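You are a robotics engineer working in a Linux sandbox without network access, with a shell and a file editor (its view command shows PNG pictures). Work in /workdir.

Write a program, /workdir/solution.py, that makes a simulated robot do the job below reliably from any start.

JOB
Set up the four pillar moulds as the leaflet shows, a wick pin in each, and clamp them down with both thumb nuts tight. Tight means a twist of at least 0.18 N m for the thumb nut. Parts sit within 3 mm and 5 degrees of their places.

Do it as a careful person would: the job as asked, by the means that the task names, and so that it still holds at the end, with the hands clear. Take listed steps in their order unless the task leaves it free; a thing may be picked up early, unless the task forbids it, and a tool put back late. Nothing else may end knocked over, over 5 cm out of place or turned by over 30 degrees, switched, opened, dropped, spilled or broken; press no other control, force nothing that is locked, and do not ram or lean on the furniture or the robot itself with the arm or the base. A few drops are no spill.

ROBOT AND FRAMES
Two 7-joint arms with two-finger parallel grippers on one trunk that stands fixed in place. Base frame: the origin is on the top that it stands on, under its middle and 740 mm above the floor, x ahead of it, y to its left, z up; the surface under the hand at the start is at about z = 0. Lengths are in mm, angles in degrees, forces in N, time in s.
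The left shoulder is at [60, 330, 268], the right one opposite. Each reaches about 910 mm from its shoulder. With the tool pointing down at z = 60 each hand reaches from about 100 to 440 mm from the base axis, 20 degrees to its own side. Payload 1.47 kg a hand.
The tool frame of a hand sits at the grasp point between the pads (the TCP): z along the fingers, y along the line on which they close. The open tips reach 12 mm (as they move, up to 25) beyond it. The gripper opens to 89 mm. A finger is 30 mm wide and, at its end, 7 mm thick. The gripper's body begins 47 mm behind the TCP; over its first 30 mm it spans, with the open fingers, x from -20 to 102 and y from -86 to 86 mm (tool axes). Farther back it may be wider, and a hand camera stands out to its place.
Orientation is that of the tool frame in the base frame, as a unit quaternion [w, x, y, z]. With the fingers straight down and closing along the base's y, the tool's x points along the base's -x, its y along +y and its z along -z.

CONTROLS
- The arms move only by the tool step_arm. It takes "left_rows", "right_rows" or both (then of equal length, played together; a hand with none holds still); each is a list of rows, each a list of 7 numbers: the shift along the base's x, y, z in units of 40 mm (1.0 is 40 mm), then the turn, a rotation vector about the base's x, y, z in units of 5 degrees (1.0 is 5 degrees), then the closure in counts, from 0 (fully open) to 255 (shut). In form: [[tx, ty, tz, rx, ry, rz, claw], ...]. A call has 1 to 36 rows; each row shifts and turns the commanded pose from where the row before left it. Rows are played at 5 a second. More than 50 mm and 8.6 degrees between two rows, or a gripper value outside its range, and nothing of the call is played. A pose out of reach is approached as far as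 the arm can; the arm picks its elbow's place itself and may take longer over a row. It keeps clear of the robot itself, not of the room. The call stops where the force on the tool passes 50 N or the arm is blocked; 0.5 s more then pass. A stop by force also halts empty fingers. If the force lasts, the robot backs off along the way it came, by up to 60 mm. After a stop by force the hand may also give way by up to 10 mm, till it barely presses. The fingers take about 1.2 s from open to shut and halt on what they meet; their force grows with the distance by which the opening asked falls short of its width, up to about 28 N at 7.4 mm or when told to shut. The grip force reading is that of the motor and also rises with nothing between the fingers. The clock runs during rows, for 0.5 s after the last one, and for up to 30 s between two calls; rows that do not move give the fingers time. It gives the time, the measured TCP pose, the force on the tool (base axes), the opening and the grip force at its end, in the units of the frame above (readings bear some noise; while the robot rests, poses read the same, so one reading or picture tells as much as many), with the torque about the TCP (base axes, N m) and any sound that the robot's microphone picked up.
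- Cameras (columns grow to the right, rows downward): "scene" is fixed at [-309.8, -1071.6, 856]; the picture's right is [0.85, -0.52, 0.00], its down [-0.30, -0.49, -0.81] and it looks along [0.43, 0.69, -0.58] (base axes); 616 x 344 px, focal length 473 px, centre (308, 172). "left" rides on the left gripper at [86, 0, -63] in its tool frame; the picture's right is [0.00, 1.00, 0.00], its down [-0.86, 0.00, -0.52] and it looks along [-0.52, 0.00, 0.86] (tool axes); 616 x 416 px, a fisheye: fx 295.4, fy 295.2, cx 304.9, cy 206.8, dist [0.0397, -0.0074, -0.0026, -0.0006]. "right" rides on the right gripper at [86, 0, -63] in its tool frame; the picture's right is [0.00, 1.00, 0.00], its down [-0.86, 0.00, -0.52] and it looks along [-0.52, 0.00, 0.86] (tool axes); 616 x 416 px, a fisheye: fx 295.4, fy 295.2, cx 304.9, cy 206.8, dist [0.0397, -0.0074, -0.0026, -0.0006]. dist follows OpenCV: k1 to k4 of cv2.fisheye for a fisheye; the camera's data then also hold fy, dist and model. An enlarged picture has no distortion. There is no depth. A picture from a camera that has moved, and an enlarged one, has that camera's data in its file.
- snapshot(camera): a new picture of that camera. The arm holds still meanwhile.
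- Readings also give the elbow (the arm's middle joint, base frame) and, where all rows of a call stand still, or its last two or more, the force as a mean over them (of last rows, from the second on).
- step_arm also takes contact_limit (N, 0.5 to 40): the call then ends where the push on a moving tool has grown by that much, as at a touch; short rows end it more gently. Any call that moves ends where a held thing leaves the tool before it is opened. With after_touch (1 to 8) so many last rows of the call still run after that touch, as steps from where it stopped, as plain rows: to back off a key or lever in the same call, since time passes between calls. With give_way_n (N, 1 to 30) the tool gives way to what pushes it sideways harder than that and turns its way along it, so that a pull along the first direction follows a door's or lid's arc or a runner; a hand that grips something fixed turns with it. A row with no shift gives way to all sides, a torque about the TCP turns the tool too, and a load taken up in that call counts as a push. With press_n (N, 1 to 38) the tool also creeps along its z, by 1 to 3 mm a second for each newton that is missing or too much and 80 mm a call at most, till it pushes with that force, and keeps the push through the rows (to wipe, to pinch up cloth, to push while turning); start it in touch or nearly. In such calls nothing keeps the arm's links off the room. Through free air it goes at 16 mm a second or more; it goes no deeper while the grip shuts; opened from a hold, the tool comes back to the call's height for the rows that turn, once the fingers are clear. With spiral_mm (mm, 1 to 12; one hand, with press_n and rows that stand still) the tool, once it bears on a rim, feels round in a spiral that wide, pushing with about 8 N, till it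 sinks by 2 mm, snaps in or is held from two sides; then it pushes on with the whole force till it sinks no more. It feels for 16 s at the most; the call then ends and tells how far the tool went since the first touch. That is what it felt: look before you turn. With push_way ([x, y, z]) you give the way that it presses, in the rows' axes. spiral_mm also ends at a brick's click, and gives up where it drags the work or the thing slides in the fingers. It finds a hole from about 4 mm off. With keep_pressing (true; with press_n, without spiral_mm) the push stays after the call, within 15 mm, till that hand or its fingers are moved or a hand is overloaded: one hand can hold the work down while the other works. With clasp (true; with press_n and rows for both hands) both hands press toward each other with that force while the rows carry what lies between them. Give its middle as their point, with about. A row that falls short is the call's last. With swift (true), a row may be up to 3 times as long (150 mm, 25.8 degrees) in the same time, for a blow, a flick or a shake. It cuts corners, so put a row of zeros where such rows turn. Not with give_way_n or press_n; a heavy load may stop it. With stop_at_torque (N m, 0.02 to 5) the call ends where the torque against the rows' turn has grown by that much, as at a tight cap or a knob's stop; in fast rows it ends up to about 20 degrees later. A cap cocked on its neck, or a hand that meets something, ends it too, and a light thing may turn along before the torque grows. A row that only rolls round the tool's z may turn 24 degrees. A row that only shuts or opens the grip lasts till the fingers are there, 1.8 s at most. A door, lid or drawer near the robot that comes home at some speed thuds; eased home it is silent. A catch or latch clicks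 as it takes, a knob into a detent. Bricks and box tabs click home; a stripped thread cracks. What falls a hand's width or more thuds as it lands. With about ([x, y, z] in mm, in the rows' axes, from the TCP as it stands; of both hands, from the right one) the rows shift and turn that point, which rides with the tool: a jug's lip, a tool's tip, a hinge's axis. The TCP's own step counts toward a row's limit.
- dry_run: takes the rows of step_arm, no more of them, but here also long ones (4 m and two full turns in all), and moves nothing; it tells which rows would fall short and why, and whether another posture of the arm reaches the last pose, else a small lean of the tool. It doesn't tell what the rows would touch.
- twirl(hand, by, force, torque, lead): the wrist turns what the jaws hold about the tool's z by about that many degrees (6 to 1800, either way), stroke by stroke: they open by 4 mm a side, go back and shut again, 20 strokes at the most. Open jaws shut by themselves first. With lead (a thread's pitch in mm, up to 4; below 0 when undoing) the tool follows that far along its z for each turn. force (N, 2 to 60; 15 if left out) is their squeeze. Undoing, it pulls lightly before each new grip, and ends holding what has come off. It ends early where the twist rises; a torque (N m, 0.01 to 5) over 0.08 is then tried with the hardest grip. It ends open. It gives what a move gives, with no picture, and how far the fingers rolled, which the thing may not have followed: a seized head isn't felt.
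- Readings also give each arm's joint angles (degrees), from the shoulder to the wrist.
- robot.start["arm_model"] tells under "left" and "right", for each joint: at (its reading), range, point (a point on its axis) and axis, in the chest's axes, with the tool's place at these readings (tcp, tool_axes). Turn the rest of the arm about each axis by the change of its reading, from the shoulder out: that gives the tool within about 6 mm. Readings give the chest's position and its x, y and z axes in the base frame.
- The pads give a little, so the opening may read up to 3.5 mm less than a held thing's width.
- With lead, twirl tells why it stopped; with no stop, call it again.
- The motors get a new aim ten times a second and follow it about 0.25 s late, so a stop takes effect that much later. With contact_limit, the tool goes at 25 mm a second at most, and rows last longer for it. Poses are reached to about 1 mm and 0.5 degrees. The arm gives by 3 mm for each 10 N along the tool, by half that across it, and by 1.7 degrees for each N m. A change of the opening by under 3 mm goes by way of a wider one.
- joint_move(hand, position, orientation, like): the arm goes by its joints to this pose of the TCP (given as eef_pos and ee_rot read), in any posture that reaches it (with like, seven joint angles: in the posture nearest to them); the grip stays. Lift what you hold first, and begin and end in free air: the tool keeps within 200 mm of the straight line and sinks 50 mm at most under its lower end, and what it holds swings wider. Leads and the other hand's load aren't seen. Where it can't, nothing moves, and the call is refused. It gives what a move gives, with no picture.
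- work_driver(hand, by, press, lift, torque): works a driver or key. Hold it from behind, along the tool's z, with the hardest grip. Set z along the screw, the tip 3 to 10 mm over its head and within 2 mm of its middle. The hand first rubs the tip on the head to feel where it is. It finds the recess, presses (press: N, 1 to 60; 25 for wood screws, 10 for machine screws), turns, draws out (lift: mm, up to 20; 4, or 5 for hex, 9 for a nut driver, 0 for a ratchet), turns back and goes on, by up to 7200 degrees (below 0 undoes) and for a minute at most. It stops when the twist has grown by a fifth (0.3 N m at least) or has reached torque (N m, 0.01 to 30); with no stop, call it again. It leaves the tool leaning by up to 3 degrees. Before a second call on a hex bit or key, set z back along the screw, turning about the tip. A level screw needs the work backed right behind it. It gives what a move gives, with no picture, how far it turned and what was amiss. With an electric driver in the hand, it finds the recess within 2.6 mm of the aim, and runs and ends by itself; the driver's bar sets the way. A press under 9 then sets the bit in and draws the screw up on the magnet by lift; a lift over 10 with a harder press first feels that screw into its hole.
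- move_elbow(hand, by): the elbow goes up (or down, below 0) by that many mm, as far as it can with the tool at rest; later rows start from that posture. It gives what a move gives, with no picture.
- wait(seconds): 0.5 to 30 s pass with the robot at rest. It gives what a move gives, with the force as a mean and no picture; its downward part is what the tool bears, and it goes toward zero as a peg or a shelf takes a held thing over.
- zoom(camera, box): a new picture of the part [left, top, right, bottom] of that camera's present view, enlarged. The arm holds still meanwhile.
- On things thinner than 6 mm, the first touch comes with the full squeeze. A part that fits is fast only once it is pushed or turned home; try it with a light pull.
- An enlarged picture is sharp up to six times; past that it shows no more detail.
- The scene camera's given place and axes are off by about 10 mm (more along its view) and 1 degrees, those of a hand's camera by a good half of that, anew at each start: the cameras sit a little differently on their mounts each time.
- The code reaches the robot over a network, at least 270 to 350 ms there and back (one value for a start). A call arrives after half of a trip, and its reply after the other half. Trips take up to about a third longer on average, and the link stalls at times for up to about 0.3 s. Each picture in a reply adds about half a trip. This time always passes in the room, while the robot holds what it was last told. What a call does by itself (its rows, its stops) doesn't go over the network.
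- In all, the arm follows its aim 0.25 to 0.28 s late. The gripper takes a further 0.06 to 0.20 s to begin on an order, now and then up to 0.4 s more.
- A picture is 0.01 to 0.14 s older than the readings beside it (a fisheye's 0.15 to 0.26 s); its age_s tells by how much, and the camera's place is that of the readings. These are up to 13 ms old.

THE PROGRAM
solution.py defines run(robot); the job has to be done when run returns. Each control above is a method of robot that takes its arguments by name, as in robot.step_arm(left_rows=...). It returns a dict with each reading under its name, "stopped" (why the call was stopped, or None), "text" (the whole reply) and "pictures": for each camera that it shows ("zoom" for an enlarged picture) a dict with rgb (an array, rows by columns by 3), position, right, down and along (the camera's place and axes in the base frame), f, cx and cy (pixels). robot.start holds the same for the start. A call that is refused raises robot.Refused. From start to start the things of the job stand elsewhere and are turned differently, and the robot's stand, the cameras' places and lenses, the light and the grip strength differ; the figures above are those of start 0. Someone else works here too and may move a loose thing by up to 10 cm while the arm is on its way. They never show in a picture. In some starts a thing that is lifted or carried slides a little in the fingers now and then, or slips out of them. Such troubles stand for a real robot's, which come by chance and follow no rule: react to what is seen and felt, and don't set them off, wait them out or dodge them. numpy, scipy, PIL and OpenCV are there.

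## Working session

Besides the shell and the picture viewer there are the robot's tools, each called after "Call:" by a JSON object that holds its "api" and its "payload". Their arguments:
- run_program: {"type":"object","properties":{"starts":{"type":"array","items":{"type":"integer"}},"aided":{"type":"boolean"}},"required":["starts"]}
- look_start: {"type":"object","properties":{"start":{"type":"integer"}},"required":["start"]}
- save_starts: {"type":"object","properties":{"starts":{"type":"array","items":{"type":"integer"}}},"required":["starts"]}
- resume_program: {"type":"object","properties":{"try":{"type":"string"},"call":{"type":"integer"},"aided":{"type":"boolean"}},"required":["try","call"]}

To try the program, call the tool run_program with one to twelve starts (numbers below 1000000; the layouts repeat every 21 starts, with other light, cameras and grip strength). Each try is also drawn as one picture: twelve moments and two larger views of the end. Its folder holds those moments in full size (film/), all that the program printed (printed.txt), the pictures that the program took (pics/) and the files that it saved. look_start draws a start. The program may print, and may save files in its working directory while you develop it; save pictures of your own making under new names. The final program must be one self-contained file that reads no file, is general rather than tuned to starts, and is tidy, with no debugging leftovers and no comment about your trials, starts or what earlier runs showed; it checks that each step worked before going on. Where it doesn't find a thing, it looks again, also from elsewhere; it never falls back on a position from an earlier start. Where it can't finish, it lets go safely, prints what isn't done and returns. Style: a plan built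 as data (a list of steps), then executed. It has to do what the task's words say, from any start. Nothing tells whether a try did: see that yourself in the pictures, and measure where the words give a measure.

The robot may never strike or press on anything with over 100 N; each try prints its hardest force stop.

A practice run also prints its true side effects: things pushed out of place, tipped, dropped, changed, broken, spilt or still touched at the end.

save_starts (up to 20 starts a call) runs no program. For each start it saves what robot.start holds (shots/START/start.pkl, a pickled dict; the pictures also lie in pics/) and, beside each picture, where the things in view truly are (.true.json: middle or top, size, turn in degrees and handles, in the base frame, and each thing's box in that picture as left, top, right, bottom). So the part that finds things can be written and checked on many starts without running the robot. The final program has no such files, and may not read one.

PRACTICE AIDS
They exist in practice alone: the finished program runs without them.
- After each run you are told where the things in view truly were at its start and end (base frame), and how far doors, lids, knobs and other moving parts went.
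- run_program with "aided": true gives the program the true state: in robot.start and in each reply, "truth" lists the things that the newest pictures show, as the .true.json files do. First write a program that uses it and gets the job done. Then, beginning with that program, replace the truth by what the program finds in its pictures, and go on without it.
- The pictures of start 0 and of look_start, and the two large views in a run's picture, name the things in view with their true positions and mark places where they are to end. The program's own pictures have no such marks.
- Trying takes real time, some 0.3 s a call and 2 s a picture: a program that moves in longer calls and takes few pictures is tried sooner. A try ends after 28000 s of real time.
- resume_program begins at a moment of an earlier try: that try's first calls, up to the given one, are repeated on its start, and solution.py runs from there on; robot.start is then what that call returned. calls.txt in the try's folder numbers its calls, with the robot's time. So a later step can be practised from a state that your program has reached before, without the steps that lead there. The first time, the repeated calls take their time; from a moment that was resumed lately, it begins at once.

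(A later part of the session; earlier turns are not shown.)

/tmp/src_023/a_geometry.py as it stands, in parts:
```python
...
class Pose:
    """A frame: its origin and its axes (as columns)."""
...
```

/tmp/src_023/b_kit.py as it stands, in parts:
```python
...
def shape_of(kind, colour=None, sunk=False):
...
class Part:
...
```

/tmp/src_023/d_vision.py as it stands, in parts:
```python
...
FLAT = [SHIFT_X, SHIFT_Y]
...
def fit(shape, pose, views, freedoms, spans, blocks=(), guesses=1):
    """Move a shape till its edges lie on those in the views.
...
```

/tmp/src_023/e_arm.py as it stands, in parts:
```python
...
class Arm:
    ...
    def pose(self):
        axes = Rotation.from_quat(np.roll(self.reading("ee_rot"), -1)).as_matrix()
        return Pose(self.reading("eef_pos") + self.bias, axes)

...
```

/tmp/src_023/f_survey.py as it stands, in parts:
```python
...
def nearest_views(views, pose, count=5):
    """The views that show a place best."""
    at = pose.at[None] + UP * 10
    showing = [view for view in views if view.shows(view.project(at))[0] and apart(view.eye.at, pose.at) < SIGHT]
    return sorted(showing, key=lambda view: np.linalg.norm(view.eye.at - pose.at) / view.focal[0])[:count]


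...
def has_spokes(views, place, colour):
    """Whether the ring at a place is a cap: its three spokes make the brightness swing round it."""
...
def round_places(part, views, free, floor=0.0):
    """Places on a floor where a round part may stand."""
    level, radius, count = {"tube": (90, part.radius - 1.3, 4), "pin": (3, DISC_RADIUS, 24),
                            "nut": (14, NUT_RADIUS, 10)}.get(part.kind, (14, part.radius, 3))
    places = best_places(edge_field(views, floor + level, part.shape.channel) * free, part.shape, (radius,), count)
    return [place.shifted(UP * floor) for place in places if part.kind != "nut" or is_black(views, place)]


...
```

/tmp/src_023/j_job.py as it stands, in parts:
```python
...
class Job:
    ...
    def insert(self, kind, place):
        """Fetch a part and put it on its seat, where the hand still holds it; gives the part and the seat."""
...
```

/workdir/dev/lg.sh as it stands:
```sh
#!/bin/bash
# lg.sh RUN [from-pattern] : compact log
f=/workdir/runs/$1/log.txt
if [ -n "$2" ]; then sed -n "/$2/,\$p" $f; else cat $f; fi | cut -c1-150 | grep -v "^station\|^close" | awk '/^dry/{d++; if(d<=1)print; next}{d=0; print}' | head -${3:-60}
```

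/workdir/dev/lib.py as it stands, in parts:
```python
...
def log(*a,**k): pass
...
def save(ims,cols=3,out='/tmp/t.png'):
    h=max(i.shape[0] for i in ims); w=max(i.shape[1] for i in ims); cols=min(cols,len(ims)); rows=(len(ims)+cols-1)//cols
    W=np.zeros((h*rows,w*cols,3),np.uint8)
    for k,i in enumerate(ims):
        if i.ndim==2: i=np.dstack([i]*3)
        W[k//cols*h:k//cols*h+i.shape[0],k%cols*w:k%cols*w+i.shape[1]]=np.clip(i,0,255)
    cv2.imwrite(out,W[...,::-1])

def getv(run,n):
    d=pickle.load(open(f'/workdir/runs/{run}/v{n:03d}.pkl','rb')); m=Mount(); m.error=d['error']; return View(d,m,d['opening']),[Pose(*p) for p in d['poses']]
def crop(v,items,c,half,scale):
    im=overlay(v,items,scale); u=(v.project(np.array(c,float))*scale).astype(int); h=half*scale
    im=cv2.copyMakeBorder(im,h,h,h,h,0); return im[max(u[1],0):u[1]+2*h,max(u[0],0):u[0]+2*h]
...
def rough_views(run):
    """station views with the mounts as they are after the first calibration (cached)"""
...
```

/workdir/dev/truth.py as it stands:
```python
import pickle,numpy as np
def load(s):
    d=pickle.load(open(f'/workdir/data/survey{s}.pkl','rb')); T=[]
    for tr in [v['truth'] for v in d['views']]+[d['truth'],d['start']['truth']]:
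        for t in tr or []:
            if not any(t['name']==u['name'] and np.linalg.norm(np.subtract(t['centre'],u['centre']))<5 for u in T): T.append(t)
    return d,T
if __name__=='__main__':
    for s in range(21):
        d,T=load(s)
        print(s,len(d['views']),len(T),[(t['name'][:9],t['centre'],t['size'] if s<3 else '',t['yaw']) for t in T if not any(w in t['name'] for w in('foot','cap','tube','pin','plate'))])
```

```bash
cd /workdir; dev/lg.sh 023_start69 "STEP set in the pin of the green" 44 | cut -c1-120;  python3 - <<'E'
import sys; sys.path.insert(0,'/workdir/dev')
from lib import *
ims=[]
for run,n in (("023_start51",55),("023_start51",56),("023_start51",57),("023_start69",65),("023_start69",67),("023_start69",69),("023_start45",59),("023_start45",60)):
    im=cv2.imread(f'/workdir/runs/{run}/o{n:03d}.jpg')[...,::-1]; ims.append(cv2.resize(im,(420,420)))
save(ims,4)
E
```

```text
STEP set in the pin of the green mould call 261 t=518
== pin left 0.67 -170.0 0.0 526.7 [ 72.  56. -43.  58.  35.  78.  46.] 
see pin [1.13 0.95 0.  ] 0.85 [062]
grip 4.9 26.1 [0.43 2.26 0.4 ] [-0.2 -0.3  0.4] 
hold [-0.01 -0.28 -4.88] [ 0.  0. -0.] 0.58 0.96 [063]
seat [0.06 0.52 0.  ] 0.96 90 [064]
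touch [-1.54  0.75  9.67] [-0.3  0.3  2.1] 
press 9.27 [-1.2  2.7  9.8] 
hold [ 0.   -0.11 -2.67] [-0.  0. -0.] 0.67 0.78 [065]
seat [ 0.27 -0.59  0.  ] 0.99 91 [066]
touch [ 0.02 -0.24  9.57] [0.3 1.1 0. ] 
press 9.16 [-0.9  2.3  8.3] 
stopped stopped in row 2 (left hand): it sank and bears again, or is held from two sides; the commanded pose is now the 
spiral 3.27 [-0.6 -0.3  0.8] stopped in row 2 (left hand): it sank and bears again, or is held from two sides; the comma
hold [-0.02 -0.   -5.04] [-0.  0. -0.] 0.29 0.67 [067]
seat [-0.91  0.05  0.  ] 0.99 90 [068]
touch [ 0.19 -0.96 12.  ] [-0.5  0.3  0.6] 
press 12.0 [-0.7  1.8  7. ] 
spiral 10.59 [2.  1.7 7.4] None 
hold [-0.04 -0.84 -6.41] [ 0.  0. -0.] 0.21 0.58 [069]
seat [ 0.08 -0.63  0.  ] 0.98 91 [070]
touch [ 0.67 -1.8  17.21] [-0.1 -0.6  1.2] 
press 17.1 [0.3 2.  6.3] 
spiral 15.6 [1.9 2.2 8.5] None 
TROUBLE the pin would not go in 
hold [0.   0.48 0.05] [-0.  0. -0.] 0.63 0.68 [071]
STEP set in the pin of the green mould call 320 t=664
== pin right 3.22 -110.0 0.0 674.5 [ -2.   1.  31. 132.  -1.  47. -41.] 
see pin [-3.79 -4.31  0.  ] 0.88 [072]
grip 5.0 26.1 [ 0.04  2.2  -0.63] [-0.1 -0.3 -0.1] 
hold [ 0.   -0.51 -0.56] [-0. -0. -0.] 0.94 0.94 [073]
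seat [-0.07 -0.03  0.  ] 0.84 90 [074]
ready [-0.23  0.41 -0.2 ] [-0.12  0.36  0.03] 
touch [-0.53 -0.69  0.1 ] [0.8 1.5 0.8] 
check [-0.33 -1.05 -0.58] 0.36 0.96 [075]
STEP set in the pin of the blue mould call 342 t=703
== pin right 0.74 -260.0 0.0 712.1 [ 17.  -8.  29. 140.   5.  47. 122.] 
see pin [ 0.68 -0.33  0.  ] 0.81 [076]
grip 4.7 26.4 [-1.55 -0.34 -1.26] [-0.6  0.2  0.6] 
hold [-0.02 -0.66 -2.1 ] [ 0. -0.  0.] 0.9 0.9 [077]
seat [0.35 0.87 0.  ] 0.76 57 [078]
ready [-0.1  -1.02 -0.72] [ 0.33 -0.28  0.35] 
touch [0.6  0.38 4.58] [ 0.  -0.8  0.6] 
press 4.08 [-1.9 -1.1  8.1] 
```

View /tmp/t.png

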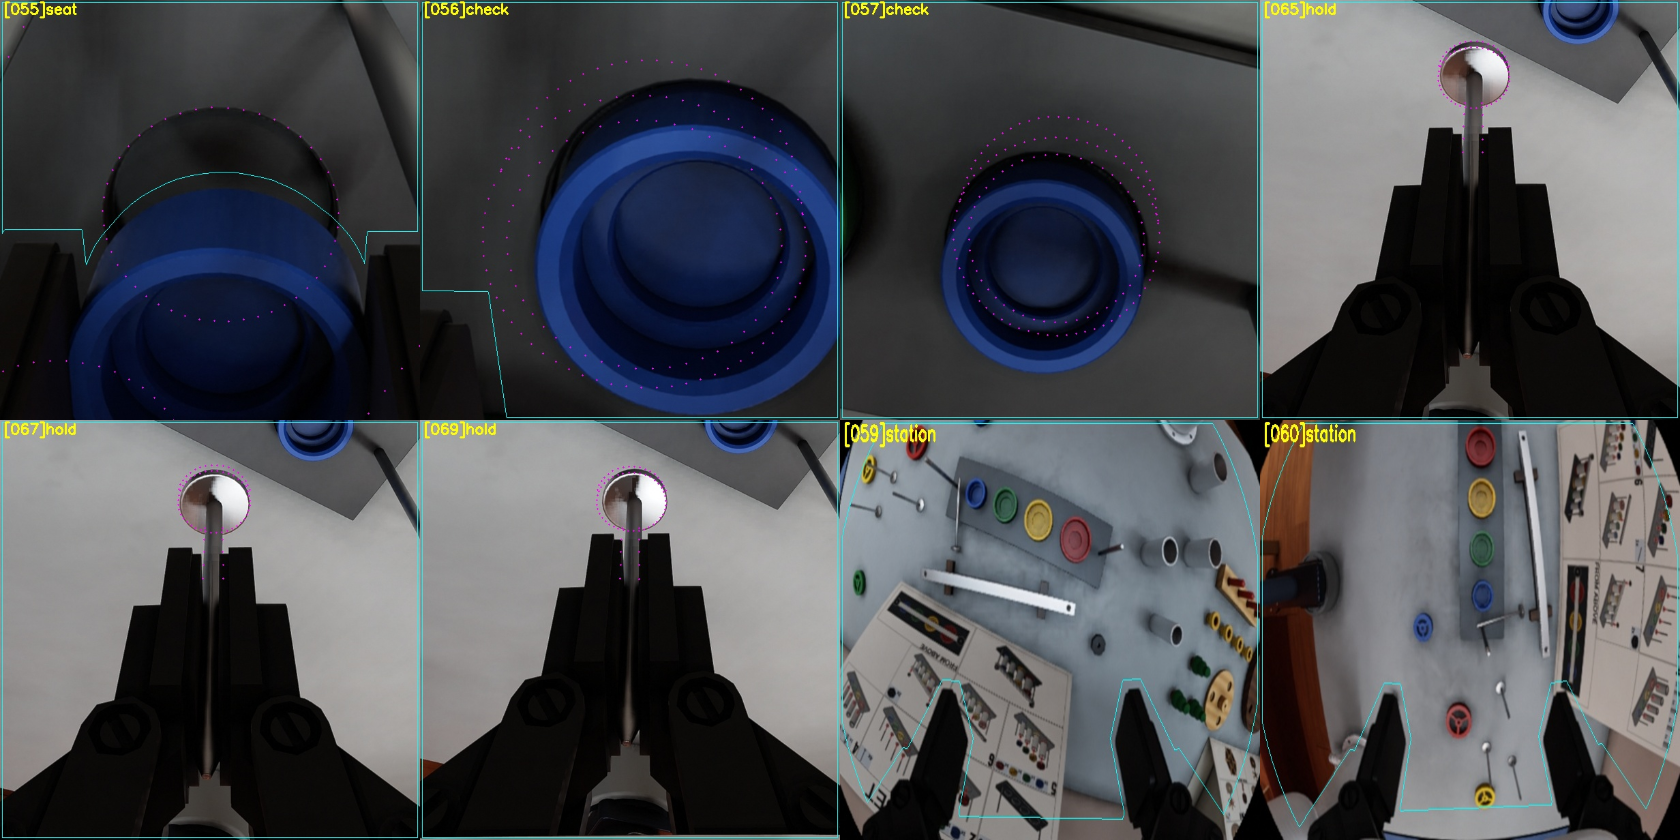

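```bash
cd /workdir
cat > /tmp/a.py <<'E'
import sys; sys.path.insert(0,'/workdir/dev')
from lib import *
run='023_start56'
views=rough_views(run); M={id(v.mount):v.mount for v in views}
sides=[(l.split()[1],int(l.split('[')[-1].split(']')[0])) for l in open(f'/workdir/runs/{run}/log.txt') if l.startswith('station')]
allv=[getv(run,n)[0] for s,n in sides]
part=Part('foot','yellow',Pose([83,191,0]))
V=nearest_views(allv,part.pose,8); print(len(allv),len(V))
ims=[crop(v,[(part.shape,part.pose)],part.pose.at,60,3) for v in V]; save(ims,4)
print(has_spokes(views,part.pose,'yellow'),has_spokes(allv,part.pose,'yellow'))
for vv in (views,allv):
  print([p.at for p in round_places(part,vv,True)], fit(part.shape,part.pose,nearest_views(vv,part.pose),FLAT,[6,6]).quality)
E
python3 /tmp/a.py
```

```text
46 8
False False
[array([198., 172.,   0.]), array([ 90., 186.,   0.]), array([304., 650.,   0.])] 0.870253164556962
[array([198., 170.,   0.]), array([ 90., 188.,   0.]), array([300., 652.,   0.])] 0.7629179331306991
```

View /tmp/t.png

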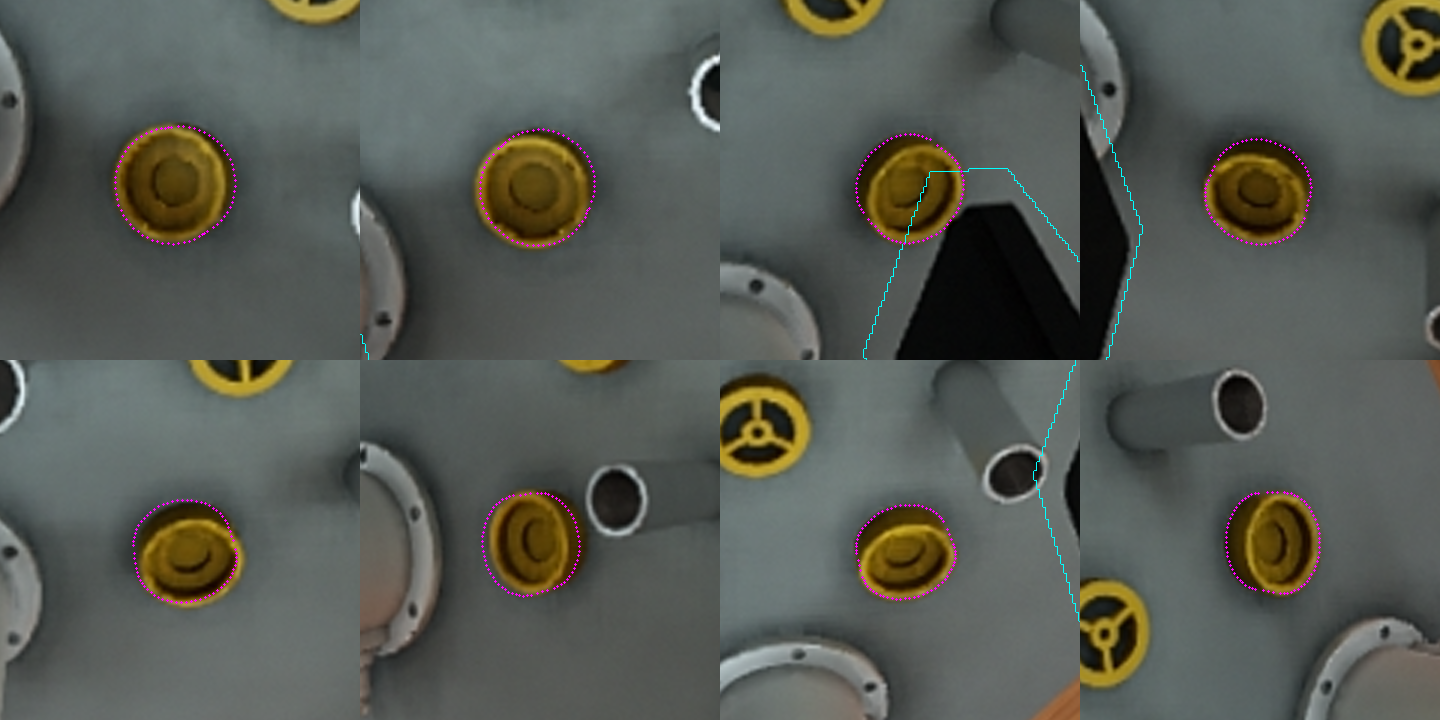

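```bash
cd /workdir; cat >> /tmp/a.py <<'E'
p=Pose([90,186,0]); print(has_spokes(views,p,'yellow'))
for sp in (6,10):
  for k in ('foot','cap'):
    f=fit(shape_of(k,'yellow'),p,nearest_views(views,p),FLAT,[sp,sp]); print(sp,k,f.pose.at,f.quality,has_spokes(views,f.pose,'yellow'))
E
python3 /tmp/a.py; cat dev/surv.py; cat dev/truth.py | head -30; grep "^dry" runs/023_start51/log.txt | sort | uniq -c | sort -rn | head -3; grep -n "dry_run\|step_arm" runs/023_start51/calls.txt | sed -n '150,160p' | cut -c1-200
```

```text
46 8
False False
[array([198., 172.,   0.]), array([ 90., 186.,   0.]), array([304., 650.,   0.])] 0.870253164556962
[array([198., 170.,   0.]), array([ 90., 188.,   0.]), array([300., 652.,   0.])] 0.7629179331306991
True
6 foot [ 83.71 191.7    0.  ] 0.8464285714285714 False
6 cap [ 83.05 191.95   0.  ] 0.7464285714285714 False
10 foot [ 83.71 191.7    0.  ] 0.8535714285714285 False
10 cap [ 83.05 191.95   0.  ] 0.7392857142857143 False
import sys; sys.path.insert(0,'/workdir/dev')
from lib import *
import lib
for run in sys.argv[1:]:
    t=time.time(); Q=[]
    lib.log=lambda *a,**k: Q.append((str(a[1]),round(a[4],2))) if a[0]=='found' else None
    if run.isdigit(): V,T=survey_views(int(run))
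    else:
        V,M=run_views(run)
        learn_mounts(list(M.values()),V,rough_rings(V),((16, 0.3), (6, 0.5), (3, 0.7)))
    groups = [[Part(kind, colour) for kind in RINGS for colour in COLOURS], [Part("plate")],
              [Part("tube", colour) for colour in COLOURS], [Part("bar")], [Part("pin") for _ in range(4)],
              [Part("nut") for _ in range(2)]]
    parts=[];miss=[]
    for g in groups:
        m=locate(g,V,parts); parts+=[p for p in g if p not in m]; miss+=m
    old=first_state(run)[0].parts if not run.isdigit() and glob.glob(f'/workdir/runs/{run}/s0*.pkl') else survey_parts(int(run))[0] if run.isdigit() else parts
    diff=[(str(p),p.pose.at.round()) for p in parts if min([apart(p.pose.at,o.pose.at) for o in old if str(o)==str(p)]+[99])>5]
    print(run,'missing',[str(m) for m in miss],'diff',diff,'lowest',sorted(Q,key=lambda q:q[1])[:2],round(time.time()-t),flush=True)
import pickle,numpy as np
def load(s):
    d=pickle.load(open(f'/workdir/data/survey{s}.pkl','rb')); T=[]
    for tr in [v['truth'] for v in d['views']]+[d['truth'],d['start']['truth']]:
        for t in tr or []:
            if not any(t['name']==u['name'] and np.linalg.norm(np.subtract(t['centre'],u['centre']))<5 for u in T): T.append(t)
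    return d,T
if __name__=='__main__':
    for s in range(21):
        d,T=load(s)
        print(s,len(d['views']),len(T),[(t['name'][:9],t['centre'],t['size'] if s<3 else '',t['yaw']) for t in T if not any(w in t['name'] for w in('foot','cap','tube','pin','plate'))])
     60 dry 14 left hand would fall short: row 1 (row 1: the arm would meet the robot's body; short by 140.0 mm and 0.0 degrees; another posture of the arm reaches the last pose) 
     60 dry 14 left hand would fall short: row 1 (row 1: the arm would meet the robot's body; short by 139.0 mm and 0.0 degrees; another posture of the arm reaches the last pose) 
     34 dry 12 left hand would fall short: row 1 (row 1: the arm would meet the robot's body; short by 140.0 mm and 0.0 degrees; another posture of the arm reaches the last pose) 
208:208 432.2 s step_arm
209:209 434.5 s step_arm
210:210 435.8 s step_arm
211:211 436.5 s dry_run
212:212 436.9 s dry_run
213:213 437.4 s dry_run
214:214 437.8 s dry_run
215:215 438.3 s dry_run
216:216 438.8 s dry_run
217:217 439.2 s dry_run
218:218 439.7 s dry_run
```

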